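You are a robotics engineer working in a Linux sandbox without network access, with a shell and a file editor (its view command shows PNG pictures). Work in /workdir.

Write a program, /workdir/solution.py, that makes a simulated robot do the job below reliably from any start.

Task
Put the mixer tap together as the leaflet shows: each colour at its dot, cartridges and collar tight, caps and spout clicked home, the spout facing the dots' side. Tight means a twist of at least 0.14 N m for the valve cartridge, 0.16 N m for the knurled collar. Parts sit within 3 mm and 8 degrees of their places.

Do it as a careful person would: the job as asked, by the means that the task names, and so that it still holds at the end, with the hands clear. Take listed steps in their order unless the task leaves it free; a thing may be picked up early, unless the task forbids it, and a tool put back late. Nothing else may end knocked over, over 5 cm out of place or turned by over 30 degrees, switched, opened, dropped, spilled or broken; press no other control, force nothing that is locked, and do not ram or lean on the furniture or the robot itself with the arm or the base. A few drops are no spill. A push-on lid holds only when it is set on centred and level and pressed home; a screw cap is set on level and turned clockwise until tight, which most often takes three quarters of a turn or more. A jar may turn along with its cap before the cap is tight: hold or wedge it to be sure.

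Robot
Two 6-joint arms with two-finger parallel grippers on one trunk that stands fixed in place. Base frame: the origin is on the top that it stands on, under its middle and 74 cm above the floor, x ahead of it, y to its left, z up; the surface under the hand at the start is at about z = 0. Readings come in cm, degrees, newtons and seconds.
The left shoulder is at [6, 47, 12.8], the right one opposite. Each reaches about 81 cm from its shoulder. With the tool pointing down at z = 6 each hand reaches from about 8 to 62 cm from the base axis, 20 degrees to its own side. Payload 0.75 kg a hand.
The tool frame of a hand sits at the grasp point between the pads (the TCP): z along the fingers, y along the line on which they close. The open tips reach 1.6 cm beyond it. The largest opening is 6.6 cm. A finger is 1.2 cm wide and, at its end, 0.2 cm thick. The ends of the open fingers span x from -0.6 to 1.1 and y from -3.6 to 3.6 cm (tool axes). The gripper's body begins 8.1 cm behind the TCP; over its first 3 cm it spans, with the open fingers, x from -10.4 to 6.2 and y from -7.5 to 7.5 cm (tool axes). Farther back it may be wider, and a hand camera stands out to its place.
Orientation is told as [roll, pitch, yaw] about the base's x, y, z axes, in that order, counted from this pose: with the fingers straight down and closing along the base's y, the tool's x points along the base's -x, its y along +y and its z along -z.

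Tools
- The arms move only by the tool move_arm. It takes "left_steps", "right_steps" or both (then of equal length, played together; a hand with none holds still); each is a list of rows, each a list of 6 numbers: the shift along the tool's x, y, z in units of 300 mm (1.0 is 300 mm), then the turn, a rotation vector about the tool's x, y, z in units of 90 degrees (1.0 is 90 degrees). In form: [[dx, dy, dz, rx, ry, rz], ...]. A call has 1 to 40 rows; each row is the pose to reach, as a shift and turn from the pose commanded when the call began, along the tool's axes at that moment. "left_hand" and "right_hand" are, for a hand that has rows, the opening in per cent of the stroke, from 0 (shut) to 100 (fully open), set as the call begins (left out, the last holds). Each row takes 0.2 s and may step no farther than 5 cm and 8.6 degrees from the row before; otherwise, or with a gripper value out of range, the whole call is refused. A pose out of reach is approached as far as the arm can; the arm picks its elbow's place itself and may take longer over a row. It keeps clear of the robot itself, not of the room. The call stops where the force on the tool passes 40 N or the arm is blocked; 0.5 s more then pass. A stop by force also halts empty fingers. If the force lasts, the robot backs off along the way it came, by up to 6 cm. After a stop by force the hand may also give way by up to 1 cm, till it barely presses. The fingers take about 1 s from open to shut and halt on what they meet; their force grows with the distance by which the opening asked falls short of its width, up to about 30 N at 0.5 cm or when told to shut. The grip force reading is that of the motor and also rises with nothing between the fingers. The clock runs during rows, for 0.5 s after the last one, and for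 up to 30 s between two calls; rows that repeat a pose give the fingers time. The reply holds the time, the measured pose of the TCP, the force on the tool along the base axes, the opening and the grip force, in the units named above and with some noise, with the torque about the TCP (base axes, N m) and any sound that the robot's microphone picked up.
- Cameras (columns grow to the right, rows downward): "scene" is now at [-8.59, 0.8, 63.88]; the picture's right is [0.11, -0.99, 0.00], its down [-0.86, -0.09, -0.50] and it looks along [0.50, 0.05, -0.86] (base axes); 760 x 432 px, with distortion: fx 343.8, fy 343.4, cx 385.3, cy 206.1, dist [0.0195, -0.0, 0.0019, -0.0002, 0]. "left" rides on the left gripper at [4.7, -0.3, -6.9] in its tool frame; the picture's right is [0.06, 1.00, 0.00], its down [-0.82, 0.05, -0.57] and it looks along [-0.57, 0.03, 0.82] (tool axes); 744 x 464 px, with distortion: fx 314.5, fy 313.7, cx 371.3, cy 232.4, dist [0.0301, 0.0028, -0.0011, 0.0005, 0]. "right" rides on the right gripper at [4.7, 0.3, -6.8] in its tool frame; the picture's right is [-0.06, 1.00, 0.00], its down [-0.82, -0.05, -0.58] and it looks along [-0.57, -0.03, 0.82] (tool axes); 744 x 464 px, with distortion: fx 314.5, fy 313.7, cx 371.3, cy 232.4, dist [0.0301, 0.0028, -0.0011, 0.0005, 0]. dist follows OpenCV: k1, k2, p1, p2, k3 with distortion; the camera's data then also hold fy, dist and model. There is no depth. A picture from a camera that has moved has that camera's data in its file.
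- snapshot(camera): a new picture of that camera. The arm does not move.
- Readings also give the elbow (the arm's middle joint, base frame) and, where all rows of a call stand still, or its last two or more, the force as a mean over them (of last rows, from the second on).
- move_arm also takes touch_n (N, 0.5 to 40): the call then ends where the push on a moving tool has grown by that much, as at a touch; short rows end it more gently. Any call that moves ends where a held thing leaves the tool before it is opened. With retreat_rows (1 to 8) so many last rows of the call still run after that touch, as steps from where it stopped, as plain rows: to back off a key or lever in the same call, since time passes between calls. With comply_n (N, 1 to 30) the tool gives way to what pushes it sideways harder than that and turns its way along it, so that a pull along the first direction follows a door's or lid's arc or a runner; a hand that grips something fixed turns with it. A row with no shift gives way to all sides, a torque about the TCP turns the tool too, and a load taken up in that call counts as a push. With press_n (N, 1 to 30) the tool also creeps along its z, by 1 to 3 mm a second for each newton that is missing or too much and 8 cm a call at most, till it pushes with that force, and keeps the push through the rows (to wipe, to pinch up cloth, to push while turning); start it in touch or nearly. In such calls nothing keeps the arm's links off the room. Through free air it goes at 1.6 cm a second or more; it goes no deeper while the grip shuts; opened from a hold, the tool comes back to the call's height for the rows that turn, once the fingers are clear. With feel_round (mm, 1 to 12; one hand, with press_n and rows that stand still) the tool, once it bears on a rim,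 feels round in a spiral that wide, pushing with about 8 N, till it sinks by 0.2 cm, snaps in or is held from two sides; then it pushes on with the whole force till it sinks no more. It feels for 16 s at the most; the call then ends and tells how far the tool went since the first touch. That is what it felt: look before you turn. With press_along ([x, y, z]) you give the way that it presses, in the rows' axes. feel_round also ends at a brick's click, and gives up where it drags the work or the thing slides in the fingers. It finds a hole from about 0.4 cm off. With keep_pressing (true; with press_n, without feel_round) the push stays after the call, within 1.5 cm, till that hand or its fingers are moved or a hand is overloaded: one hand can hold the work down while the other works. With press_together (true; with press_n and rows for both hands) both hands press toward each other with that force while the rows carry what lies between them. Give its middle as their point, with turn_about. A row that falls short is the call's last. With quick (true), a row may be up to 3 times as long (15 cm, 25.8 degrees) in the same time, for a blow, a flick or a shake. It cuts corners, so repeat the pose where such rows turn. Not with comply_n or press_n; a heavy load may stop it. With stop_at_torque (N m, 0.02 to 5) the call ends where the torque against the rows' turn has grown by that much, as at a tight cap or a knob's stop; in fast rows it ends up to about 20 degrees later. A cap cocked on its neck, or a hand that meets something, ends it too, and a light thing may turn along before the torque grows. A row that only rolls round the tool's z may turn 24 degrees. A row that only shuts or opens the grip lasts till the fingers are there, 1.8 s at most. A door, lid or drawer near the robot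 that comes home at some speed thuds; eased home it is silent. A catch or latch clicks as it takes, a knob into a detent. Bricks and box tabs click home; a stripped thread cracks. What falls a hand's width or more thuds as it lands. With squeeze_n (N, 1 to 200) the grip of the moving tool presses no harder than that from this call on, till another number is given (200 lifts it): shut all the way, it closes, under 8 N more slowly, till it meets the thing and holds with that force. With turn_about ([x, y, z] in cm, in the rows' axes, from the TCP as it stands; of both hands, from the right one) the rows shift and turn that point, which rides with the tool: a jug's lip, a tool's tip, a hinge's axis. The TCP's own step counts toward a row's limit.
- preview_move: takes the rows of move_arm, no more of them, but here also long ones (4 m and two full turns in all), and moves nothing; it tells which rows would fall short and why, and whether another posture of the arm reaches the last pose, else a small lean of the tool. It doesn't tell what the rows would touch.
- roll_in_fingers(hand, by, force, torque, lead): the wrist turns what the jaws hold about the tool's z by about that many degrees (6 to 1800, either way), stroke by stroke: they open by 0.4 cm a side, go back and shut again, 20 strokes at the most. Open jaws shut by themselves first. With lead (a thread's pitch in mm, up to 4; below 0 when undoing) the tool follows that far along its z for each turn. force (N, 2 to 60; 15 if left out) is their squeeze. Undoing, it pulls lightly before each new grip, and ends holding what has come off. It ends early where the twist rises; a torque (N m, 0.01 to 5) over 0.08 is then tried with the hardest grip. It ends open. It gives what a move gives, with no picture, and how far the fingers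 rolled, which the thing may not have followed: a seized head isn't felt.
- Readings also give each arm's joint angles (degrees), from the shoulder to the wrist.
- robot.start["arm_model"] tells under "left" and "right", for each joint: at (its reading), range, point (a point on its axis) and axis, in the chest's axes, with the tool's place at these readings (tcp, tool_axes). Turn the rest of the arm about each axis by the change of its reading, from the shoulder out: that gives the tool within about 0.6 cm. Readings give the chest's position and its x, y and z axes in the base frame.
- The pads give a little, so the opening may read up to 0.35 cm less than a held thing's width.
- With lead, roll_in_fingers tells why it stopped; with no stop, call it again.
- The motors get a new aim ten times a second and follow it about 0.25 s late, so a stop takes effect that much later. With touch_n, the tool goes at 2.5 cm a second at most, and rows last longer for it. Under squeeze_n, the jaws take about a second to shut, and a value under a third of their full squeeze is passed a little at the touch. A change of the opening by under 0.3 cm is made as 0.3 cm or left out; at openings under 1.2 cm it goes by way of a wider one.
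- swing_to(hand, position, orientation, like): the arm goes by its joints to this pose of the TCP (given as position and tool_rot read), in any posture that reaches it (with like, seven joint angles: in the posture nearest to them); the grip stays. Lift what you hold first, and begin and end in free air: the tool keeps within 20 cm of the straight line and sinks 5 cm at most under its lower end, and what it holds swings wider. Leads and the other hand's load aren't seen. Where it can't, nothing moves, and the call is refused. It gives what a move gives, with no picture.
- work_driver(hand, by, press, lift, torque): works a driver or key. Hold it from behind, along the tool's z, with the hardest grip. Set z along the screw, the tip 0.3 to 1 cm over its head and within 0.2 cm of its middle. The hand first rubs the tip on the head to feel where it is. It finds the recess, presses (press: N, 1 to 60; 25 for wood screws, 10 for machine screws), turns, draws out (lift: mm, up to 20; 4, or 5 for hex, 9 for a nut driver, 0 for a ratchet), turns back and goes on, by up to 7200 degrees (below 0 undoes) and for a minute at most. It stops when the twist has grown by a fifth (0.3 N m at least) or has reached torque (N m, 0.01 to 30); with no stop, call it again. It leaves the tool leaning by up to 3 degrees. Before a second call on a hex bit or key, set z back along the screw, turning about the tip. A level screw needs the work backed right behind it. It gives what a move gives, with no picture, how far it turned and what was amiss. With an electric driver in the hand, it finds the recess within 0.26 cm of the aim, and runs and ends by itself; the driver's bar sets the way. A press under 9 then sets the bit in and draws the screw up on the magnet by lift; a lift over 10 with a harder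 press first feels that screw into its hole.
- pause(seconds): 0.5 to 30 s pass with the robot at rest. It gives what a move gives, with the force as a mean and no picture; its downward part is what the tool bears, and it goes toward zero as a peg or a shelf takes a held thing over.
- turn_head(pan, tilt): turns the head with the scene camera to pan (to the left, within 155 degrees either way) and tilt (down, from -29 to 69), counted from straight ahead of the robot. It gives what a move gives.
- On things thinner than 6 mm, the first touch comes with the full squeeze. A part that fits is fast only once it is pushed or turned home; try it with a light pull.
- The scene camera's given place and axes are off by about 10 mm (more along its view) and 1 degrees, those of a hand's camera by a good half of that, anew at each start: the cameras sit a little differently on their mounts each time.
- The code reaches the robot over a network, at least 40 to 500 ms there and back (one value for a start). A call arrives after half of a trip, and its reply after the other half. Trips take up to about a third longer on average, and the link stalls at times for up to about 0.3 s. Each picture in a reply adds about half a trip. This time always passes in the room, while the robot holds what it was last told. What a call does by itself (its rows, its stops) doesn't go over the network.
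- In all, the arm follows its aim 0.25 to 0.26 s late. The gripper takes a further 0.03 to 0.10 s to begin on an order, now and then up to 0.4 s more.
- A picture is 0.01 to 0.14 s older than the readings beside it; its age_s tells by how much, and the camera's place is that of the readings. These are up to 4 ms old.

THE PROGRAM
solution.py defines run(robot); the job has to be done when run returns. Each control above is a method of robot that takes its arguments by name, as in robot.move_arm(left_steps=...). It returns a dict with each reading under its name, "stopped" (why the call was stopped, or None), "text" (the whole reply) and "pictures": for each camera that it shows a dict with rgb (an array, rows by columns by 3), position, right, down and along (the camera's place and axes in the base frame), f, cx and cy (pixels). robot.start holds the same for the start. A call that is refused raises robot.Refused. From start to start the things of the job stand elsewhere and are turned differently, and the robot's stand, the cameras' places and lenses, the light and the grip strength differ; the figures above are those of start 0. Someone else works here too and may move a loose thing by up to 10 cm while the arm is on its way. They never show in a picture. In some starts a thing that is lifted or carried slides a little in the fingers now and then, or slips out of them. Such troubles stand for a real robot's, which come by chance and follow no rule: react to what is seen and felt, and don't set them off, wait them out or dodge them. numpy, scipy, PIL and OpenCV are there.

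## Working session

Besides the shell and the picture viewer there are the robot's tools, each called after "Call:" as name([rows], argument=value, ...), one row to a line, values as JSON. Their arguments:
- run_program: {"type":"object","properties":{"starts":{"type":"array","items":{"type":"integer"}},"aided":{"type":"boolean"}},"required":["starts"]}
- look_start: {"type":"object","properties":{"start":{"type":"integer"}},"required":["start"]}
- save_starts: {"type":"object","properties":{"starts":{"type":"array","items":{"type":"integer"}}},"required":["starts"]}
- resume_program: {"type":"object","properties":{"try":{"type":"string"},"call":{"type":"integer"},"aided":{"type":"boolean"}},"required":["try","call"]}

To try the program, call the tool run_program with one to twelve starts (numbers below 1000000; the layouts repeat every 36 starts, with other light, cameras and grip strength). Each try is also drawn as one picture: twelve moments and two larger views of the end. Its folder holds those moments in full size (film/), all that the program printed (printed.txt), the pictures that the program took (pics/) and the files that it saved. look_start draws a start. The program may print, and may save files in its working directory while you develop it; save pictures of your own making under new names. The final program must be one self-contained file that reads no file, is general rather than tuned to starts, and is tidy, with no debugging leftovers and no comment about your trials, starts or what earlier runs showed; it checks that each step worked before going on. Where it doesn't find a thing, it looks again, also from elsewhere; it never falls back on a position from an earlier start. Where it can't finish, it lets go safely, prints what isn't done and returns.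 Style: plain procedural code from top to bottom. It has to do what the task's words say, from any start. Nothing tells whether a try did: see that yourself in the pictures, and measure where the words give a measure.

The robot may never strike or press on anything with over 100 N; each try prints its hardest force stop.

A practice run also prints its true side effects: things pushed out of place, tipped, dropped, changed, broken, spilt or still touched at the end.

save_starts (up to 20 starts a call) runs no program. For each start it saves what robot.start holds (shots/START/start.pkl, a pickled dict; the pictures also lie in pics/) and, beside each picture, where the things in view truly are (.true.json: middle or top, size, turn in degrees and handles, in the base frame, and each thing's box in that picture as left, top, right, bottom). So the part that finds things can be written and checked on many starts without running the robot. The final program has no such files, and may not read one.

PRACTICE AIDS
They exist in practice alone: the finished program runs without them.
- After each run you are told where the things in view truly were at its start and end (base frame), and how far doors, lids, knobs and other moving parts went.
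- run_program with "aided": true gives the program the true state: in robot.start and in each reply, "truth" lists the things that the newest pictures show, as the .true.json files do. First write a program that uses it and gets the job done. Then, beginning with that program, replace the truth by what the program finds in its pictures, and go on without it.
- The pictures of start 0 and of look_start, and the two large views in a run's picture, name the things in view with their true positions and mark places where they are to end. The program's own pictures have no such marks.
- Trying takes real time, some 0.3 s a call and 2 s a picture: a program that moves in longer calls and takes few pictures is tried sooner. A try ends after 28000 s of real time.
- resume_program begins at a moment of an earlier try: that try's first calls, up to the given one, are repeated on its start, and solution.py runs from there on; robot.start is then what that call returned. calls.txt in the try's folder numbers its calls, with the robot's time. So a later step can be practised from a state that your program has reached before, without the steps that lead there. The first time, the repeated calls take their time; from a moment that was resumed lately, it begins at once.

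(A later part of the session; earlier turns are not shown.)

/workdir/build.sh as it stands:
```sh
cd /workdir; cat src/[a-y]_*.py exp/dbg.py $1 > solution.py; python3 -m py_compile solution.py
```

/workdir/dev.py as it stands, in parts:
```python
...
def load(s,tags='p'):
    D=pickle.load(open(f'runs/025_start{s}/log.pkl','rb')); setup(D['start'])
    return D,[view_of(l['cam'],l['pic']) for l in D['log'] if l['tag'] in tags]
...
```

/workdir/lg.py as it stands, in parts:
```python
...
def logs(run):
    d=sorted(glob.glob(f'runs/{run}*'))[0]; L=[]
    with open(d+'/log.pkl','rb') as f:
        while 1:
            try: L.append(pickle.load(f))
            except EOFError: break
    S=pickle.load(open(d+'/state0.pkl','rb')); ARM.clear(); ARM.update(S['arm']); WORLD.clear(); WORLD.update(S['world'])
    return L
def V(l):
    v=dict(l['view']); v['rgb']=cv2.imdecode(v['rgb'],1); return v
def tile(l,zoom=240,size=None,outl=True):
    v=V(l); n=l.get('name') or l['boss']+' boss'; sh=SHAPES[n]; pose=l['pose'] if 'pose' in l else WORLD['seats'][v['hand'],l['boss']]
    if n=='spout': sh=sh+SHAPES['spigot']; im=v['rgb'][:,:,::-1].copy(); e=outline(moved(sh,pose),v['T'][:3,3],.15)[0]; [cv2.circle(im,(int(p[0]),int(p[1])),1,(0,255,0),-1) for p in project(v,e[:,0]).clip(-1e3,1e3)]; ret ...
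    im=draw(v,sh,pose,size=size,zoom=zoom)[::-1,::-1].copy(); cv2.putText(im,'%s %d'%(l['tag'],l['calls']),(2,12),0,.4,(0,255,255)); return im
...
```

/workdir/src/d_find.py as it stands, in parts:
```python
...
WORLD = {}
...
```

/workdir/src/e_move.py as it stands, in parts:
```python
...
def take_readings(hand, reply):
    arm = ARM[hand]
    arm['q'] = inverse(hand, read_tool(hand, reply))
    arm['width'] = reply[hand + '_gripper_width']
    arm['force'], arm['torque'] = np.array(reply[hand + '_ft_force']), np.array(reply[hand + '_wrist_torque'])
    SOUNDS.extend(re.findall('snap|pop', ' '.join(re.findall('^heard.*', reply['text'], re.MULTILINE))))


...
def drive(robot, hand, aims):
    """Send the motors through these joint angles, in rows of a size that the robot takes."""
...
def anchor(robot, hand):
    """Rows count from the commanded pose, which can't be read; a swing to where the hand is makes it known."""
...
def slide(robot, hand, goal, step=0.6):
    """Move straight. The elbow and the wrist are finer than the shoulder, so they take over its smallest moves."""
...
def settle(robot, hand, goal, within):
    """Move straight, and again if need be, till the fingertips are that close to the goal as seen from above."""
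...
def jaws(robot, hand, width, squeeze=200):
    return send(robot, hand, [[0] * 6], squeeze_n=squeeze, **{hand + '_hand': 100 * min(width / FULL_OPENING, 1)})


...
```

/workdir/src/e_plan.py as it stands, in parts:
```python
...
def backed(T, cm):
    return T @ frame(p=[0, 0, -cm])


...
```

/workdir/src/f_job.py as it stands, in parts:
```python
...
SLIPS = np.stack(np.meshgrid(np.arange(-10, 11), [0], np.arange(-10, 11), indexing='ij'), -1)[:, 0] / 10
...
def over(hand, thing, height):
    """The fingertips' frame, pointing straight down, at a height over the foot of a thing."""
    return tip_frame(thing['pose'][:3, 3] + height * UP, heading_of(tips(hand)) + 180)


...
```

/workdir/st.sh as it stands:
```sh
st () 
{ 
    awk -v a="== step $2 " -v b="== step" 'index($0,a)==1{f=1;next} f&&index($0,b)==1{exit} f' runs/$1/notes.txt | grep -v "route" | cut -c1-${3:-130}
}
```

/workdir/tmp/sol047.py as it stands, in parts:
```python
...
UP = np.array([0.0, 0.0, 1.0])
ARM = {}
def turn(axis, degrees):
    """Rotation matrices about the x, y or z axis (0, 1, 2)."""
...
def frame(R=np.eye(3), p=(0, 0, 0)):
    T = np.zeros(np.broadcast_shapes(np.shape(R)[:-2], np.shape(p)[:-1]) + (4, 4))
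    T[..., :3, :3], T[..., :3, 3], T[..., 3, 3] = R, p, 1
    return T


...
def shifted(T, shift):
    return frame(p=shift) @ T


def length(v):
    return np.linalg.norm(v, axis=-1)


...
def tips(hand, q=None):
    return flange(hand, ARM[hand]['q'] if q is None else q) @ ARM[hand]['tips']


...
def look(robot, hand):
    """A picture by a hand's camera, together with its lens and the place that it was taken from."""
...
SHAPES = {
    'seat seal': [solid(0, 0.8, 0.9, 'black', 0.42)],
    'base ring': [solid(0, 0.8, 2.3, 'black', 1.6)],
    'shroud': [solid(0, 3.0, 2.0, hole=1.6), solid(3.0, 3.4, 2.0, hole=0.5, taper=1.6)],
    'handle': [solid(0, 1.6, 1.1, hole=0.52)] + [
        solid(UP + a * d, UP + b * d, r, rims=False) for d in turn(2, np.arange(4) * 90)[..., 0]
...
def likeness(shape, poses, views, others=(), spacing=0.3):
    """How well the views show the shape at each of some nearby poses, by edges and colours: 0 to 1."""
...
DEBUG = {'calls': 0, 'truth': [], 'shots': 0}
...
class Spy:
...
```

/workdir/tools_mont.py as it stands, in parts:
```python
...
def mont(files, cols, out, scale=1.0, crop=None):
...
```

Call:
run_program(starts=[31,27,30,23,21,25], aided=true)

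```text
start 31: the program ran to its end; ended at 657 s after 315 calls; force stops 0; side effects: none; picture: runs/048_start31/film.png
truly, at the start (base frame, cm): seat seal middle [44.4, 39.9, 0.4], turned 88.0 degrees; base ring middle [14.3, 13.4, 0.4], turned -162.0 degrees; valve shroud middle [22.0, 15.3, 1.7], turned 15.0 degrees; cross handle middle [37.2, 20.8, 0.8], turned -151.0 degrees; seat seal middle [24.2, -10.6, 0.4], turned 112.0 degrees; base ring middle [26.4, -31.8, 0.4], turned 148.0 degrees; valve shroud middle [14.7, 1.1, 1.7], turned -109.0 degrees; cross handle middle [28.4, -22.4, 0.8], turned -83.0 degrees; flow strainer middle [28.2, 29.1, 0.4], turned -43.0 degrees; spout bush middle [12.2, -14.8, 0.7], turned -109.0 degrees; spout seal middle [43.3, -7.0, 0.4], turned 6.0 degrees; valve cartridge middle [48.9, 28.7, 1.4], turned 76.0 degrees; index cap middle [34.9, -20.1, 0.6], turned -96.0 degrees; valve cartridge middle [53.9, 32.0, 1.4], turned -62.0 degrees; index cap middle [18.3, 23.2, 0.6], turned 48.0 degrees; knurled collar middle [36.2, 29.8, 0.9], turned 118.0 degrees
truly, at the end (base frame, cm): seat seal middle [34.5, 5.5, 4.8], turned 59.0 degrees; base ring middle [14.3, 13.4, 0.4], turned -162.0 degrees; valve shroud middle [22.0, 15.3, 1.7], turned 15.0 degrees; cross handle middle [37.2, 20.8, 0.8], turned -151.0 degrees; seat seal middle [34.5, -9.5, 4.8], turned 93.0 degrees; base ring middle [26.4, -31.8, 0.4], turned 148.0 degrees; valve shroud middle [14.7, 1.1, 1.7], turned -109.0 degrees; cross handle middle [28.4, -22.4, 0.8], turned -83.0 degrees; flow strainer middle [34.5, -1.9, 4.8], turned -77.0 degrees; spout bush middle [34.4, -2.0, 5.9], turned -59.0 degrees; spout seal middle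 [34.4, -2.0, 7.0], turned -2.0 degrees; valve cartridge middle [48.9, 28.7, 1.4], turned 76.0 degrees; index cap middle [34.9, -20.1, 0.6], turned -96.0 degrees; valve cartridge middle [53.9, 32.0, 1.4], turned -62.0 degrees; index cap middle [18.3, 23.2, 0.6], turned 48.0 degrees; knurled collar middle [36.2, 29.8, 0.9], turned 118.0 degrees
Not done strainer middle

start 27: the program ran to its end; ended at 921 s after 410 calls; force stops 0; side effects: none; picture: runs/048_start27/film.png
truly, at the start (base frame, cm): seat seal middle [38.7, 0.5, 0.4], turned -16.0 degrees; base ring middle [39.1, 41.1, 0.4], turned -158.0 degrees; valve shroud middle [54.4, 35.3, 1.7], turned 93.0 degrees; cross handle middle [51.1, 23.0, 0.8], turned 88.0 degrees; seat seal middle [45.4, -35.7, 0.4], turned -26.0 degrees; base ring middle [20.7, -27.6, 0.4], turned 32.0 degrees; valve shroud middle [14.1, 3.5, 1.7], turned 29.0 degrees; cross handle middle [3.5, -21.2, 0.8], turned -153.0 degrees; flow strainer middle [5.3, -11.9, 0.4], turned 175.0 degrees; spout bush middle [37.0, -6.3, 0.7], turned 179.0 degrees; spout seal middle [13.9, 22.2, 0.4], turned 151.0 degrees; valve cartridge middle [31.4, 16.7, 2.9], turned -62.0 degrees; index cap middle [14.4, -20.6, 0.6], turned 86.0 degrees; valve cartridge middle [32.1, 32.2, 2.9], turned -89.0 degrees; index cap middle [7.0, 7.1, 0.6], turned -146.0 degrees; knurled collar middle [23.0, 25.4, 0.9], turned -35.0 degrees
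truly, at the end (base frame, cm): seat seal middle [29.5, 5.6, 4.8], turned 1.0 degrees; valve shroud middle [54.4, 35.3, 1.7], turned 93.0 degrees; seat seal middle [29.4, -9.6, 4.8], turned 90.0 degrees; base ring middle [20.7, -27.6, 0.4], turned 32.0 degrees; valve shroud middle [14.1, 3.5, 1.7], turned 29.0 degrees; cross handle middle [3.5, -21.2, 0.8], turned -153.0 degrees; flow strainer middle [29.5, -2.0, 4.8], turned -126.0 degrees; spout bush middle [29.5, -2.0, 5.9], turned -146.0 degrees; spout seal middle [29.5, -1.9, 7.0], turned -149.0 degrees; valve cartridge middle [31.4, 16.7, 2.9], turned -62.0 degrees; index cap middle [14.4, -20.6, 0.6], turned 86.0 degrees; valve cartridge middle [32.1, 32.2, 2.9], turned -89.0 degrees; index cap middle [7.0, 7.1, 0.6], turned -146.0 degrees; knurled collar middle [23.0, 25.4, 0.9], turned -35.0 degrees; tap spout middle [40.0, -28.4, 7.7], turned 0.0 degrees; mixer tap leaflet middle [55.3, -6.3, 13.3], turned -96.0 degrees

start 30: the program ran to its end; ended at 650 s after 319 calls; force stops 0; side effects: none; picture: runs/048_start30/film.png
truly, at the start (base frame, cm): seat seal middle [18.1, 26.0, 0.4], turned 0.0 degrees; base ring middle [22.8, 12.8, 0.4], turned -163.0 degrees; valve shroud middle [15.1, 9.3, 1.7], turned 76.0 degrees; cross handle middle [22.5, 49.5, 0.8], turned 69.0 degrees; seat seal middle [42.9, 16.0, 0.4], turned -97.0 degrees; base ring middle [15.7, -22.9, 0.4], turned 134.0 degrees; valve shroud middle [27.8, -31.6, 1.7], turned -66.0 degrees; cross handle middle [29.1, -16.5, 0.8], turned 102.0 degrees; flow strainer middle [31.9, 20.4, 0.4], turned 4.0 degrees; spout bush middle [21.5, -0.2, 0.7], turned 39.0 degrees; spout seal middle [47.7, -5.5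, 0.4], turned 129.0 degrees; valve cartridge middle [55.2, 29.5, 1.4], turned 168.0 degrees; index cap middle [37.0, -17.9, 0.6], turned 117.0 degrees; valve cartridge middle [54.7, 37.0, 1.4], turned -150.0 degrees; index cap middle [21.7, 23.9, 0.6], turned 171.0 degrees; knurled collar middle [32.8, 42.9, 0.9], turned -15.0 degrees
truly, at the end (base frame, cm): base ring middle [22.8, 12.8, 0.4], turned -163.0 degrees; valve shroud middle [15.1, 9.3, 1.7], turned 76.0 degrees; cross handle middle [22.5, 49.5, 0.8], turned 69.0 degrees; seat seal middle [34.6, -4.5, 4.8], turned 180.0 degrees; base ring middle [15.7, -22.9, 0.4], turned 134.0 degrees; valve shroud middle [27.8, -31.6, 1.7], turned -66.0 degrees; cross handle middle [29.1, -16.5, 0.8], turned 102.0 degrees; flow strainer middle [34.5, 3.0, 4.8], turned 4.0 degrees; spout bush middle [34.5, 3.0, 5.9], turned 58.0 degrees; spout seal middle [34.5, 3.0, 7.0], turned -159.0 degrees; valve cartridge middle [55.2, 29.5, 1.4], turned 168.0 degrees; index cap middle [37.0, -17.9, 0.6], turned 117.0 degrees; valve cartridge middle [54.7, 37.0, 1.4], turned -150.0 degrees; index cap middle [21.7, 23.9, 0.6], turned 171.0 degrees; knurled collar middle [32.8, 42.9, 0.9], turned -15.0 degrees; tap spout middle [45.0, -23.5, 7.7], turned 0.0 degrees

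start 23: the program ran to its end; ended at 605 s after 320 calls; force stops 0; side effects: none; picture: runs/048_start23/film.png
truly, at the start (base frame, cm): seat seal middle [26.3, 26.1, 0.4], turned 137.0 degrees; base ring middle [18.9, 20.7, 0.4], turned 70.0 degrees; valve shroud middle [28.6, 35.4, 1.7], turned 152.0 degrees; cross handle middle [5.1, 15.9, 0.8], turned 85.0 degrees; seat seal middle [9.9, -13.4, 0.4], turned 66.0 degrees; base ring middle [34.1, -9.2, 0.4], turned -15.0 degrees; valve shroud middle [18.1, -24.7, 1.7], turned 55.0 degrees; cross handle middle [26.2, -43.4, 0.8], turned -83.0 degrees; flow strainer middle [22.8, 43.6, 0.4], turned 169.0 degrees; spout bush middle [13.4, -2.6, 0.7], turned -58.0 degrees; spout seal middle [41.8, 30.6, 0.4], turned -113.0 degrees; valve cartridge middle [35.3, 10.2, 1.4], turned 46.0 degrees; index cap middle [18.8, -14.3, 0.6], turned 11.0 degrees; valve cartridge middle [33.6, 44.2, 1.4], turned 84.0 degrees; index cap middle [15.6, 3.6, 0.6], turned -128.0 degrees; knurled collar middle [16.6, 34.1, 0.9], turned -122.0 degrees
truly, at the end (base frame, cm): seat seal middle [24.5, 10.5, 4.8], turned 138.0 degrees; base ring middle [18.9, 20.7, 0.4], turned 70.0 degrees; valve shroud middle [28.6, 35.4, 1.7], turned 152.0 degrees; cross handle middle [5.1, 15.9, 0.8], turned 85.0 degrees; seat seal middle [24.6, -4.5, 4.8], turned 120.0 degrees; base ring middle [34.1, -9.2, 0.4], turned -15.0 degrees; valve shroud middle [18.1, -24.7, 1.7], turned 55.0 degrees; cross handle middle [26.2, -43.4, 0.8], turned -83.0 degrees; flow strainer middle [24.5, 3.0, 4.8], turned 141.0 degrees; spout bush middle [24.5, 3.0, 5.9], turned 20.0 degrees; spout seal middle [24.5, 3.1, 7.0],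 turned -124.0 degrees; index cap middle [18.8, -14.3, 0.6], turned 11.0 degrees; valve cartridge middle [33.6, 44.2, 1.4], turned 84.0 degrees; index cap middle [15.6, 3.6, 0.6], turned -128.0 degrees; knurled collar middle [16.6, 34.1, 0.9], turned -122.0 degrees; tap spout middle [35.0, -23.5, 7.7], turned 0.0 degrees

start 21: the program ran to its end; ended at 551 s after 315 calls; force stops 0; side effects: none; picture: runs/048_start21/film.png
truly, at the start (base frame, cm): seat seal middle [9.4, 18.4, 0.4], turned -100.0 degrees; base ring middle [25.1, 35.7, 0.4], turned 78.0 degrees; valve shroud middle [17.6, 65.7, 1.7], turned -79.0 degrees; cross handle middle [15.5, 26.5, 0.8], turned 149.0 degrees; seat seal middle [19.4, -0.4, 0.4], turned 14.0 degrees; base ring middle [14.4, 11.2, 0.4], turned 29.0 degrees; valve shroud middle [10.5, -3.6, 1.7], turned 92.0 degrees; cross handle middle [43.4, 11.3, 0.8], turned -112.0 degrees; flow strainer middle [24.3, 22.6, 0.4], turned -102.0 degrees; spout bush middle [22.8, -13.5, 0.7], turned -95.0 degrees; spout seal middle [49.2, 34.4, 0.4], turned -154.0 degrees; valve cartridge middle [40.0, 35.1, 1.4], turned -95.0 degrees; index cap middle [28.8, -3.0, 0.6], turned -54.0 degrees; valve cartridge middle [36.1, 43.1, 2.9], turned -70.0 degrees; index cap middle [21.1, 50.6, 0.6], turned 116.0 degrees; knurled collar middle [28.4, 45.4, 0.9], turned 149.0 degrees
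truly, at the end (base frame, cm): base ring middle [25.1, 35.7, 0.4], turned 78.0 degrees; valve shroud middle [17.6, 65.7, 1.7], turned -79.0 degrees; cross handle middle [15.5, 26.5, 0.8], turned 149.0 degrees; seat seal middle [34.6, 15.6, 4.8], turned -29.0 degrees; base ring middle [14.4, 11.2, 0.4], turned 29.0 degrees; valve shroud middle [10.5, -3.6, 1.7], turned 92.0 degrees; cross handle middle [43.4, 11.3, 0.8], turned -112.0 degrees; flow strainer middle [34.6, 23.0, 4.8], turned -103.0 degrees; spout bush middle [34.4, 23.0, 5.9], turned 127.0 degrees; spout seal middle [34.6, 23.1, 7.0], turned -118.0 degrees; valve cartridge middle [40.0, 35.1, 1.4], turned -95.0 degrees; index cap middle [28.8, -3.0, 0.6], turned -54.0 degrees; valve cartridge middle [36.1, 43.1, 2.9], turned -70.0 degrees; index cap middle [21.1, 50.6, 0.6], turned 116.0 degrees; knurled collar middle [28.4, 45.4, 0.9], turned 149.0 degrees; tap spout middle [45.0, -3.5, 7.7], turned 0.0 degrees

start 25: the program ran to its end; ended at 837 s after 375 calls; force stops 0; side effects: none; picture: runs/048_start25/film.png
truly, at the start (base frame, cm): seat seal middle [13.4, 22.4, 0.4], turned 83.0 degrees; base ring middle [9.1, 0.8, 0.4], turned 44.0 degrees; valve shroud middle [50.7, 26.1, 1.7], turned -12.0 degrees; cross handle middle [10.3, 11.6, 0.8], turned 1.0 degrees; seat seal middle [10.6, -12.4, 0.4], turned 108.0 degrees; base ring middle [22.8, -38.7, 0.4], turned -149.0 degrees; valve shroud middle [34.4, -25.3, 1.7], turned 12.0 degrees; cross handle middle [17.6, -6.3, 0.8], turned 103.0 degrees; flow strainer middle [31.0, 17.1, 0.4], turned -108.0 degrees; spout bush middle [10.3, -19.1, 0.7], turned 167.0 degrees; spout seal middle [2.9, 24.7,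 0.4], turned -75.0 degrees; valve cartridge middle [50.5, 18.2, 1.4], turned -57.0 degrees; index cap middle [23.5, -29.0, 0.6], turned 71.0 degrees; valve cartridge middle [44.1, 30.1, 1.4], turned -120.0 degrees; index cap middle [22.6, 12.6, 0.6], turned 37.0 degrees; knurled collar middle [21.1, 32.6, 0.9], turned 66.0 degrees
truly, at the end (base frame, cm): seat seal middle [29.6, 5.5, 4.8], turned 58.0 degrees; base ring middle [9.1, 0.8, 0.4], turned 44.0 degrees; valve shroud middle [50.7, 26.1, 1.7], turned -12.0 degrees; cross handle middle [10.3, 11.6, 0.8], turned 1.0 degrees; seat seal middle [29.5, -9.4, 4.8], turned -180.0 degrees; base ring middle [22.8, -38.7, 0.4], turned -149.0 degrees; valve shroud middle [34.4, -25.3, 1.7], turned 12.0 degrees; cross handle middle [17.6, -6.3, 0.8], turned 103.0 degrees; spout seal middle [29.5, -2.0, 7.4], turned -97.0 degrees; valve cartridge middle [50.5, 18.2, 1.4], turned -57.0 degrees; index cap middle [23.5, -29.0, 0.6], turned 71.0 degrees; valve cartridge middle [44.1, 30.1, 1.4], turned -120.0 degrees; index cap middle [22.6, 12.6, 0.6], turned 37.0 degrees; knurled collar middle [21.1, 32.6, 0.9], turned 66.0 degrees; tap spout middle [40.0, -28.4, 7.7], turned 0.0 degrees; mixer tap leaflet middle [55.2, -11.3, 13.3], turned -85.0 degrees
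Not done spout seal middle
```

```bash
cd /workdir; for s in 31 27 30 23 21 25; do echo "$s: $(grep -h 'felt' runs/048_start$s/notes.txt | awk '{printf "%s(%s) ",$2,$3}')"; echo "   short: $(grep -h '^  down [0-9]' runs/048_start$s/notes.txt | awk '{printf "%s ",$NF}') tilt: $(grep -h 'in place' runs/048_start$s/notes.txt | sed 's/.*tilt \([0-9]*\).*/\1/' | tr '\n' ' ') tamp: $(grep -h '^  tamp' runs/048_start$s/notes.txt | awk '{printf "%s ",$NF}')"; done; . ./st.sh; st 048_start31 2 | tail -5; st 048_start25 4 | tail -12; cat > t38.py <<'EOF'
from lg import *
ims=[]
for r in (25,31,27,30):
    L=[l for l in logs('048_start%d'%r) if l.get('name')=='spout seal' and l['tag'] in('held','last','placed','in place')][-6:]
    ims+=[tile(l,size=75) for l in L]
mont(ims,6,'tmp/m.png',1)
EOF
python3 t38.py
```

```text
31: 0.15(0.3) 0.14(0.3) 0.10(0.3) 0.06(0.3) 0.12(0.3) 0.09(0.3) 0.12(0.3) 0.13(0.3) 
   short: 0.02 0.0 0.01 0.04 0.1  tilt: 0 0 0 0 0  tamp: 0.25 0.12 0.03 
27: 0.08(0.3) 0.07(0.3) 0.06(0.3) 0.07(0.3) 0.04(0.3) 0.04(0.3) 0.08(0.3) 0.05(0.3) 0.13(0.3) 
   short: 0.08 0.11 0.01 0.04 -0.02  tilt: 0 0 0 0 0  tamp: 0.12 0.08 0.04 
30: 0.15(0.3) 0.14(0.3) 0.08(0.3) 0.09(0.3) 0.06(0.3) 0.15(0.3) 0.10(0.3) 0.11(0.3) 
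   short: -0.02 -0.12 -0.01 -0.03 -0.07  tilt: 0 0 0 0 0  tamp: 0.01 0.23 0.02 
23: 0.15(0.3) 0.17(0.3) 0.17(0.3) 0.08(0.3) 0.03(0.3) 0.17(0.3) 0.13(0.3) 0.16(0.3) 0.15(0.3) 0.20(0.3) 
   short: 0.02 0.03 0.1 0.07 -0.01  tilt: 0 0 0 0 0  tamp: 0.29 0.08 0.06 
21: 0.10(0.3) 0.11(0.3) 0.15(0.3) 0.17(0.3) 0.21(0.3) 0.13(0.3) 0.23(0.3) 0.19(0.3) 
   short: -0.06 -0.02 -0.0 -0.01 -0.01  tilt: 0 0 0 0 0  tamp: 0.14 0.09 0.06 
25: 0.17(0.3) 0.19(0.3) 0.21(0.3) 0.20(0.3) 0.17(0.3) 0.26(0.3) 0.13(0.3) 0.28(0.3) 0.11(0.3) 
   short: 0.06 0.1 0.11 -0.02  tilt: 0 0 0 34  tamp: 0.12 0.3 
  locate [ 0.1  -0.05  0.  ] 0.55
  locate [-0.04 -0.02  0.  ] 0.56
  at [-0.13  0.01  0.04]
  shut 3.6
  FAILED [34.47 -2.51  7.15] 
  shut 1.6
  in hand [0. 0. 0.] 0.96 w 1.6 [30.1, 20.7, 3.5] tilt 1 yaw -104.0
spout seal middle left [30.  20.8] cost 0.0 head -45 pitch 0 w 2.5 
  locate [ 0.12 -0.06  0.  ] 0.76
  locate [0.   0.02 0.  ] 0.63
  felt 0.11 0.3 [-4.1  3.  12.7]
  locate [-0.02  0.04  0.  ] 0.62
  at [-0.02 -0.02 -0.07]
  shut 1.78
  in hand [0. 0. 0.] 0.90 w 1.78 [29.5, -2.0, 9.3] tilt 1 yaw -102.0
  DROPPED spout seal [29.85 -1.91  8.04] 0.0 301
STOP left ["left joints allow a turn about the tool's z of: [190.0, -150.0]", 'stopped in row 6 (left hand): the held thing left t
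```

View /workdir/tmp/m.png

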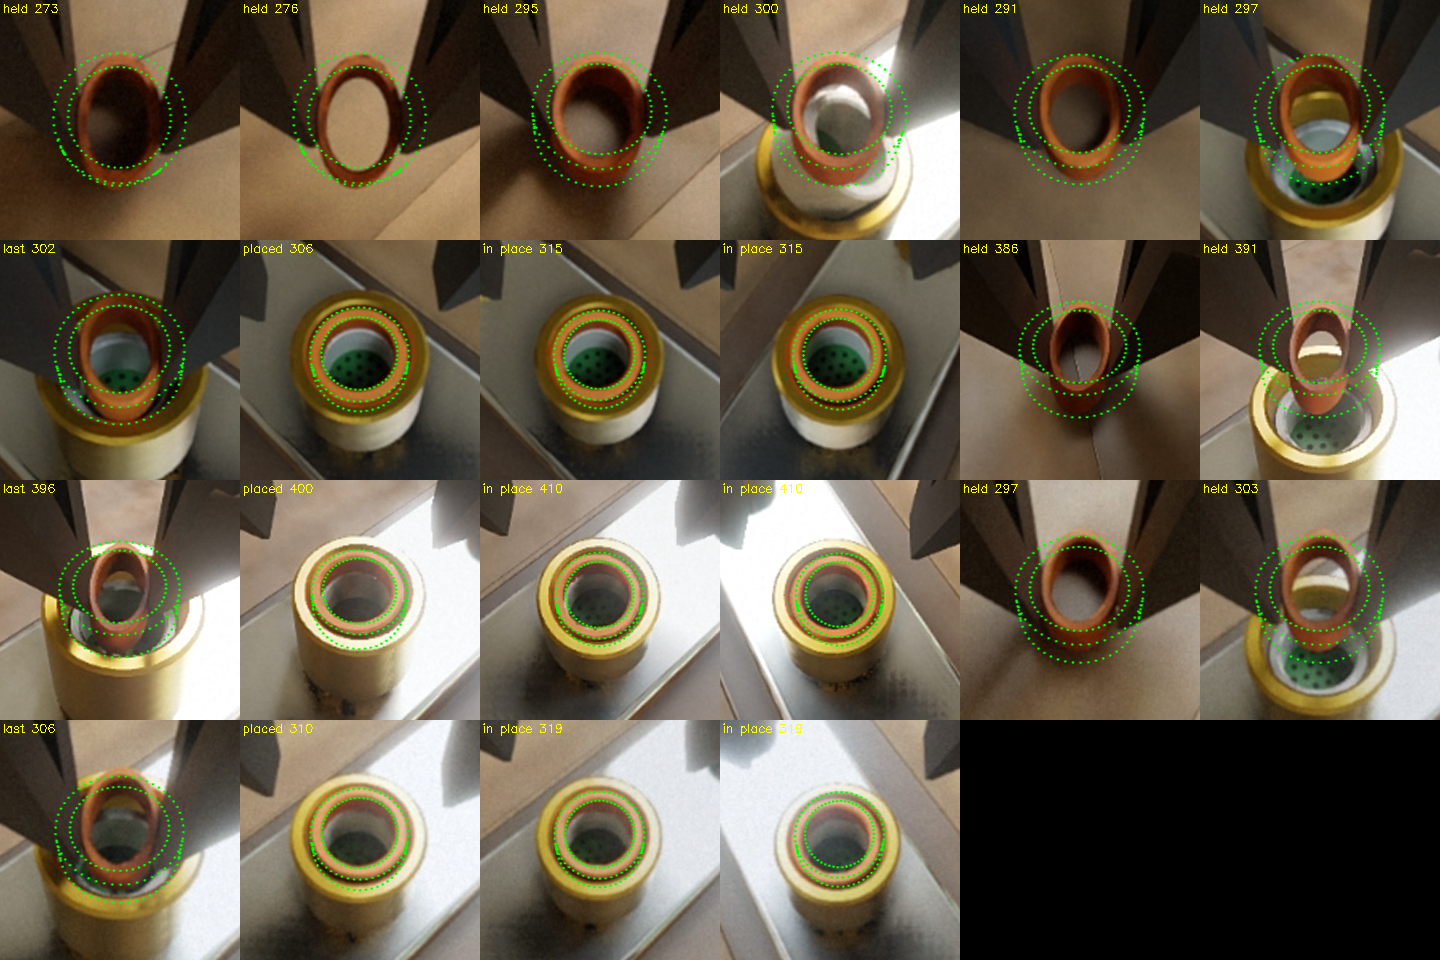

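```bash
cd /workdir; . ./st.sh; st 048_start31 2 | grep -v locate | head -9; st 048_start25 3 | grep -v locate| tail -12; cat > t38.py <<'EOF'
from lg import *
ims=[]
for r,n in ((25,'bush'),(31,'strainer')):
    L=[l for l in logs('048_start%d'%r) if l.get('name')==n and l['tag'] in('held','last','placed','in place')][-6:]
    ims+=[tile(l,size=85) for l in L]
mont(ims,6,'tmp/m.png',1)
EOF
python3 t38.py
```

```text
strainer middle left [28.4 28.6] cost 4.1 head -45 pitch 0 w 2.5 ('relay', array([22.8,  1.6,  0. ]))
  at [-0.02 -0.    0.07]
  shut 2.45
  in hand [0. 0. 0.] 0.86 w 2.45 [22.9, 2.1, 3.2] tilt 0 yaw -57.0
strainer middle right [22.8  1.6] cost 0.0 head 60 pitch 0 w 2.5 
  felt 0.09 0.3 [-1.3 -2.5  3.1]
  at [ 0.01 -0.02  0.12]
  shut 2.42
  in hand [0. 0. 0.] 0.80 w 2.42 [34.5, -2.0, 8.9] tilt 0 yaw -74.0
bush middle right [ 10.7  -19.14] cost 0.8 head -15 pitch 10 w 2.5 
  felt 0.28 0.3 [-0.9 -8.8 18.2]
  at [ 0.01 -0.06  0.05]
  shut 2.46
  in hand [0.1 0.  0. ] 1.07 w 2.46 [29.4, -2.0, 9.4] tilt 0 yaw -133.0
  down 6.85 [0. 0.] [0.03 0.12 0.19] [ 0.06 -0.07 -0.02] [ 0.3 -0.5  2.7] -0.02
  down [-0.05 -0.04 -0.  ] [3.5 7.1 4.5] -0.0
  last [29.5, -1.9, 7.7] tilt 27 yaw -126.0
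  placed [29.5, -2.0, 7.5] tilt 34 yaw -124.0
  in place 0.56 caught 0.59 [ 0.   -0.12  0.91] [29.5, -2.0, 7.5] tilt 34 yaw -124.0
```

View /workdir/tmp/m.png

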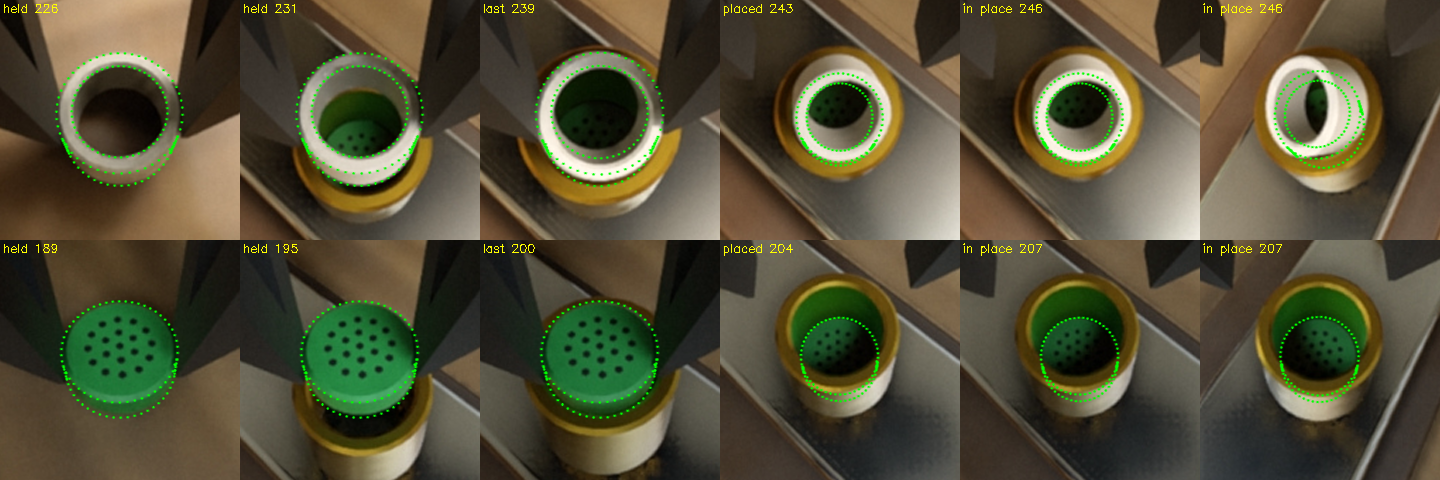

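```bash
cd /workdir; cat > t40.py <<'EOF'
from lg import *
import collections
D=collections.defaultdict(list)
SL=SLIPS[6:15,6:15].reshape(-1,3)
for d in sorted(glob.glob('runs/04[%s]*'%sys.argv[1])):
    L=logs(d[5:])
    for i,l in enumerate(L):
        if not(l['tag']=='last' or l['tag']=='held' and L[i-1]['tag']=='held' and l['pose'][2,3]>5) or l['name']=='spout': continue
        n=l['name']; v=V(l); g=np.linalg.inv(l['tips'])@l['pose']; S=np.diag([1,(v['width']+.1)/2.5 if n=='spout seal' else 1,1,1])
        c=frame(p=[0,0,-.25]); T=(-36,-24,-12,0,12,24,36)
        sc=np.array([likeness(SHAPES[n],l['tips']@shifted(S@c@frame(turn(1,t))@np.linalg.inv(c)@g,SL),[v],(),.2).max() for t in T])
        tr=[t for t in l['truth'] if t['name'].split()[-1]==n.split()[-1] and ('seat' in t['name'])==('seat' in n) and t['centre'][2]>4]
        tr=min(tr,key=lambda t:length(np.array(t['centre'])-l['pose'][:3,3]))['tilt'] if tr else -1
        D[n.replace('red ','').replace('blue ','')].append((sc[[0,1,5,6]].max()/sc[2:5].max(),T[sc.argmax()],sc.max(),tr,int(d[-2:]),l['calls']))
for n,v in D.items():
    v=np.array(v); k=np.argsort(-v[:,0])[:6]; print('%-10s'%n,len(v),' | '.join('%.2f %d s%.2f t%d @%d/%d'%tuple(x) for x in v[k]),' missed:',['%.2f t%d'%(x[0],x[3]) for x in v if x[3]>12 and x[0]<1])
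EOF
(python3 t40.py 6 > tmp/o1.txt & python3 t40.py 78 > tmp/o2.txt; wait); cat tmp/o1.txt tmp/o2.txt
```

```text
seat seal  48 1.13 -36 s0.48 t1 @54/84 | 1.12 -36 s0.55 t0 @53/132 | 1.12 24 s0.46 t1 @84/98 | 1.11 24 s0.18 t1 @82/98 | 1.10 -36 s0.47 t0 @72/87 | 1.08 -36 s0.41 t1 @54/91  missed: []
cartridge  44 0.60 0 s0.55 t0 @53/377 | 0.59 0 s0.51 t0 @54/369 | 0.59 0 s0.32 t0 @75/206 | 0.59 0 s0.42 t1 @81/192 | 0.58 0 s0.55 t0 @84/350 | 0.58 0 s0.45 t0 @82/465  missed: []
base ring  23 0.98 0 s0.66 t0 @73/513 | 0.96 -12 s0.19 t0 @53/517 | 0.93 -12 s0.22 t0 @82/627 | 0.93 -12 s0.58 t0 @53/484 | 0.92 -12 s0.30 t1 @84/509 | 0.91 12 s0.25 t18 @84/557  missed: ['0.91 t18']
shroud     69 1.01 -24 s0.47 t15 @72/708 | 0.97 0 s0.31 t3 @53/697 | 0.88 0 s0.47 t0 @54/588 | 0.88 0 s0.31 t3 @72/719 | 0.87 0 s0.48 t1 @72/614 | 0.82 0 s0.44 t0 @53/551  missed: []
handle     45 1.19 -36 s0.31 t4 @82/826 | 1.01 -24 s0.31 t0 @75/680 | 1.01 -24 s0.37 t1 @54/665 | 1.01 24 s0.29 t9 @88/741 | 1.00 0 s0.33 t0 @72/747 | 0.98 12 s0.27 t5 @75/688  missed: []
cap        90 1.29 -36 s0.45 t19 @72/925 | 1.18 -36 s0.43 t19 @72/918 | 1.09 -24 s0.59 t1 @75/915 | 1.09 -24 s0.57 t0 @73/800 | 1.09 -24 s0.48 t19 @72/934 | 1.01 -24 s0.51 t0 @75/908  missed: []
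strainer   23 1.42 -24 s0.68 t0 @55/945 | 1.20 -36 s0.64 t0 @54/849 | 1.10 -24 s0.55 t0 @88/912 | 1.09 -36 s0.65 t0 @54/854 | 1.04 -24 s0.65 t0 @55/952 | 1.03 -24 s0.47 t0 @84/891  missed: []
bush       22 1.00 0 s0.51 t0 @82/1088 | 0.97 -12 s0.61 t0 @82/1098 | 0.94 0 s0.55 t1 @53/947 | 0.94 -12 s0.58 t0 @54/911 | 0.92 0 s0.59 t1 @75/1039 | 0.90 -12 s0.69 t0 @72/1107  missed: []
spout seal 22 1.08 -36 s0.36 t1 @75/1063 | 1.03 -36 s0.48 t19 @82/1128 | 0.99 0 s0.60 t0 @53/976 | 0.96 0 s0.62 t1 @53/979 | 0.95 0 s0.70 t0 @79/1020 | 0.94 0 s0.38 t1 @75/1070  missed: []
collar     22 1.07 -24 s0.39 t0 @79/1067 | 1.07 -24 s0.44 t0 @72/1185 | 1.03 -24 s0.42 t0 @75/1113 | 0.89 0 s0.48 t0 @72/1175 | 0.89 0 s0.46 t0 @79/1059 | 0.87 0 s0.40 t0 @81/1014  missed: []
seat seal  92 1.25 -36 s0.51 t-1 @31/92 | 1.13 -36 s0.45 t-1 @28/144 | 1.12 24 s0.31 t1 @25/107 | 1.09 -24 s0.54 t1 @25/147 | 1.07 -24 s0.62 t-1 @20/98 | 1.05 -24 s0.34 t-1 @24/86  missed: []
cartridge  52 0.64 0 s0.49 t-1 @21/219 | 0.63 0 s0.50 t-1 @24/342 | 0.63 0 s0.51 t-1 @24/336 | 0.61 0 s0.50 t-1 @31/355 | 0.61 0 s0.49 t-1 @21/339 | 0.60 0 s0.48 t-1 @21/345  missed: []
base ring  44 1.04 24 s0.21 t-1 @27/588 | 1.00 24 s0.25 t-1 @29/651 | 1.00 -24 s0.17 t-1 @20/576 | 0.95 -12 s0.29 t-1 @26/461 | 0.94 0 s0.31 t-1 @28/578 | 0.93 12 s0.29 t-1 @24/509  missed: []
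shroud     46 0.92 0 s0.50 t-1 @24/533 | 0.91 -12 s0.34 t-1 @27/662 | 0.85 0 s0.49 t-1 @30/567 | 0.81 0 s0.44 t-1 @24/549 | 0.80 0 s0.53 t-1 @28/603 | 0.79 0 s0.45 t-1 @21/537  missed: []
handle     44 1.04 -24 s0.31 t-1 @23/851 | 1.02 24 s0.27 t-1 @26/673 | 1.01 -24 s0.45 t-1 @24/632 | 1.01 -36 s0.30 t-1 @27/813 | 1.00 0 s0.33 t-1 @29/937 | 0.97 12 s0.49 t-1 @28/693  missed: []
cap        55 1.55 36 s0.43 t-1 @27/899 | 1.31 36 s0.39 t-1 @27/891 | 1.18 36 s0.27 t-1 @27/909 | 1.05 -24 s0.43 t-1 @23/933 | 1.05 -36 s0.49 t-1 @28/781 | 1.05 -24 s0.36 t-1 @30/788  missed: []
strainer   59 1.25 -36 s0.62 t-1 @21/866 | 1.22 -36 s0.66 t0 @21/220 | 1.20 -36 s0.60 t-1 @21/843 | 1.16 -24 s0.58 t-1 @26/816 | 1.16 -36 s0.60 t-1 @21/876 | 1.15 -36 s0.61 t-1 @21/819  missed: []
bush       38 1.22 -36 s0.56 t-1 @30/950 | 1.20 -36 s0.55 t-1 @30/957 | 1.07 -24 s0.75 t-1 @20/993 | 1.02 -24 s0.41 t-1 @21/922 | 1.01 -36 s0.55 t-1 @23/1077 | 1.00 -12 s0.82 t27 @25/239  missed: ['1.00 t27']
spout seal 32 1.11 -24 s0.47 t-1 @27/1175 | 1.03 -24 s0.60 t-1 @28/962 | 1.02 -24 s0.57 t-1 @23/1101 | 1.01 -24 s0.49 t-1 @30/1019 | 1.00 0 s0.56 t1 @23/306 | 0.97 -12 s0.49 t-1 @30/1025  missed: []
collar     26 1.14 -24 s0.54 t-1 @24/1057 | 1.05 -24 s0.60 t-1 @23/1146 | 1.03 -24 s0.41 t-1 @27/1218 | 0.98 0 s0.40 t-1 @28/1003 | 0.95 0 s0.43 t-1 @20/1059 | 0.91 0 s0.47 t-1 @24/1049  missed: []
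```

```bash
cd /workdir; cat > exp/wedge.py <<'EOF'

def run(robot):
    DEBUG['aided'] = True
    S = pickle.load(open('/workdir/runs/047_start31/state2.pkl', 'rb')); ARM.update(S['arm']); WORLD.update(S['world'])
    robot = Spy(robot); hand = 'right'
    reply = robot.pause(seconds=0.5); take_readings(hand, reply); anchor(robot, hand)
    seal = [t for t in WORLD['things'] if t['name'] == 'seat seal' and t['pose'][1, 3] < -5][0]
    def tell(tag):
        look(robot, hand); print(tag, (tips(hand) - top)[:3, 3], ARM[hand]['force'], [(t['centre'], t['tilt'], t['yaw']) for t in DEBUG['truth'] if t['name'] == 'seat seal' and t['centre'][1] < -5])
    seal['pose'] = shifted(seal['pose'], (4.4 + .13 - seal['pose'][2, 3]) * UP); print(seal['pose'][:3, 3])
    top = over(hand, seal, 0.8); jaws(robot, hand, 0, 10); settle(robot, hand, backed(top, 1.8), 0.06); tell('start')
    slide(robot, hand, top, .3); tell('down')
    slide(robot, hand, backed(top, -.3), .3); tell('press')
    for a in (45, 45, -45, -45, -45, -45, 90):
        drive(robot, hand, [ARM[hand]['command'] + a * np.eye(6)[5]] * 2); tell('twist %d' % a)
    slide(robot, hand, backed(tips(hand), 3)); tell('up')
EOF
sh build.sh exp/wedge.py
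```

```text
(no output)
```

Call:
resume_program(try="047_start31", call=133, aided=true)

```text
start 31: the program ran to its end; ended at 317 s after 26 calls; force stops 0; side effects: none; picture: runs/049_start31/film.png
truly, at the start (base frame, cm): seat seal middle [44.4, 39.9, 0.4], turned 88.0 degrees; base ring middle [14.3, 13.4, 0.4], turned -162.0 degrees; valve shroud middle [22.0, 15.3, 1.7], turned 15.0 degrees; cross handle middle [37.2, 20.8, 0.8], turned -151.0 degrees; seat seal middle [24.2, -10.6, 0.4], turned 112.0 degrees; base ring middle [26.4, -31.8, 0.4], turned 148.0 degrees; valve shroud middle [14.7, 1.1, 1.7], turned -109.0 degrees; cross handle middle [28.4, -22.4, 0.8], turned -83.0 degrees; flow strainer middle [28.2, 29.1, 0.4], turned -43.0 degrees; spout bush middle [12.2, -14.8, 0.7], turned -109.0 degrees; spout seal middle [43.3, -7.0, 0.4], turned 6.0 degrees; valve cartridge middle [48.9, 28.7, 1.4], turned 76.0 degrees; index cap middle [34.9, -20.1, 0.6], turned -96.0 degrees; valve cartridge middle [53.9, 32.0, 1.4], turned -62.0 degrees; index cap middle [18.3, 23.2, 0.6], turned 48.0 degrees; knurled collar middle [36.2, 29.8, 0.9], turned 118.0 degrees
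truly, at the end (base frame, cm): seat seal middle [34.5, 5.5, 4.8], turned 60.0 degrees; base ring middle [14.3, 13.4, 0.4], turned -162.0 degrees; valve shroud middle [22.0, 15.3, 1.7], turned 15.0 degrees; cross handle middle [37.2, 20.8, 0.8], turned -151.0 degrees; seat seal middle [34.6, -9.5, 5.3], turned 111.0 degrees; base ring middle [26.4, -31.8, 0.4], turned 148.0 degrees; valve shroud middle [14.7, 1.1, 1.7], turned -109.0 degrees; cross handle middle [28.4, -22.4, 0.8], turned -83.0 degrees; flow strainer middle [28.2, 29.1, 0.4], turned -43.0 degrees; spout bush middle [12.2, -14.8, 0.7], turned -109.0 degrees; spout seal middle [43.3, -7.0, 0.4], turned 6.0 degrees; valve cartridge middle [48.9, 28.7, 1.4], turned 76.0 degrees; index cap middle [34.9, -20.1, 0.6], turned -96.0 degrees; valve cartridge middle [53.9, 32.0, 1.4], turned -62.0 degrees; index cap middle [18.3, 23.2, 0.6], turned 48.0 degrees; knurled collar middle [36.2, 29.8, 0.9], turned 118.0 degrees
[34.38 -9.98  4.53]
start [-0.07  0.1   1.83] [-0.4  0.4 -1.9] [([34.6, -9.4, 5.3], 89, 113.0)]
down [0.03 0.05 0.76] [ 0.2 -1.  10.1] [([34.6, -9.4, 5.2], 90, 113.0)]
press [0.04 0.07 0.75] [-2.2 -4.6 12.2] [([34.6, -9.4, 5.2], 90, 113.0)]
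twist 45 [0.29 0.16 0.79] [-2.8 -4.7  8.7] [([34.6, -9.4, 5.2], 90, 112.0)]
twist 45 [0.49 0.37 0.8 ] [ 1.  -0.5 10.3] [([34.6, -9.4, 5.2], 91, 111.0)]
twist -45 [0.29 0.49 0.83] [-0.8 -1.6  7.2] [([34.6, -9.4, 5.2], 90, 118.0)]
twist -45 [0.03 0.47 0.83] [-0.1  1.5  7.4] [([34.6, -9.5, 5.2], 88, 123.0)]
twist -45 [-0.03  0.39  0.83] [-2.3 -2.   6.3] [([34.6, -9.5, 5.2], 90, 126.0)]
twist -45 [0.26 0.44 0.82] [-1.4 -0.3  7.9] [([34.7, -9.4, 5.2], 94, 122.0)]
twist 90 [0.47 0.2  0.84] [ 0.2 -1.4  7.7] [([34.5, -9.5, 5.2], 89, 111.0)]
up [0.39 0.24 3.99] [1.4 2.7 0.9] [([34.6, -9.5, 5.3], 90, 111.0)]
```

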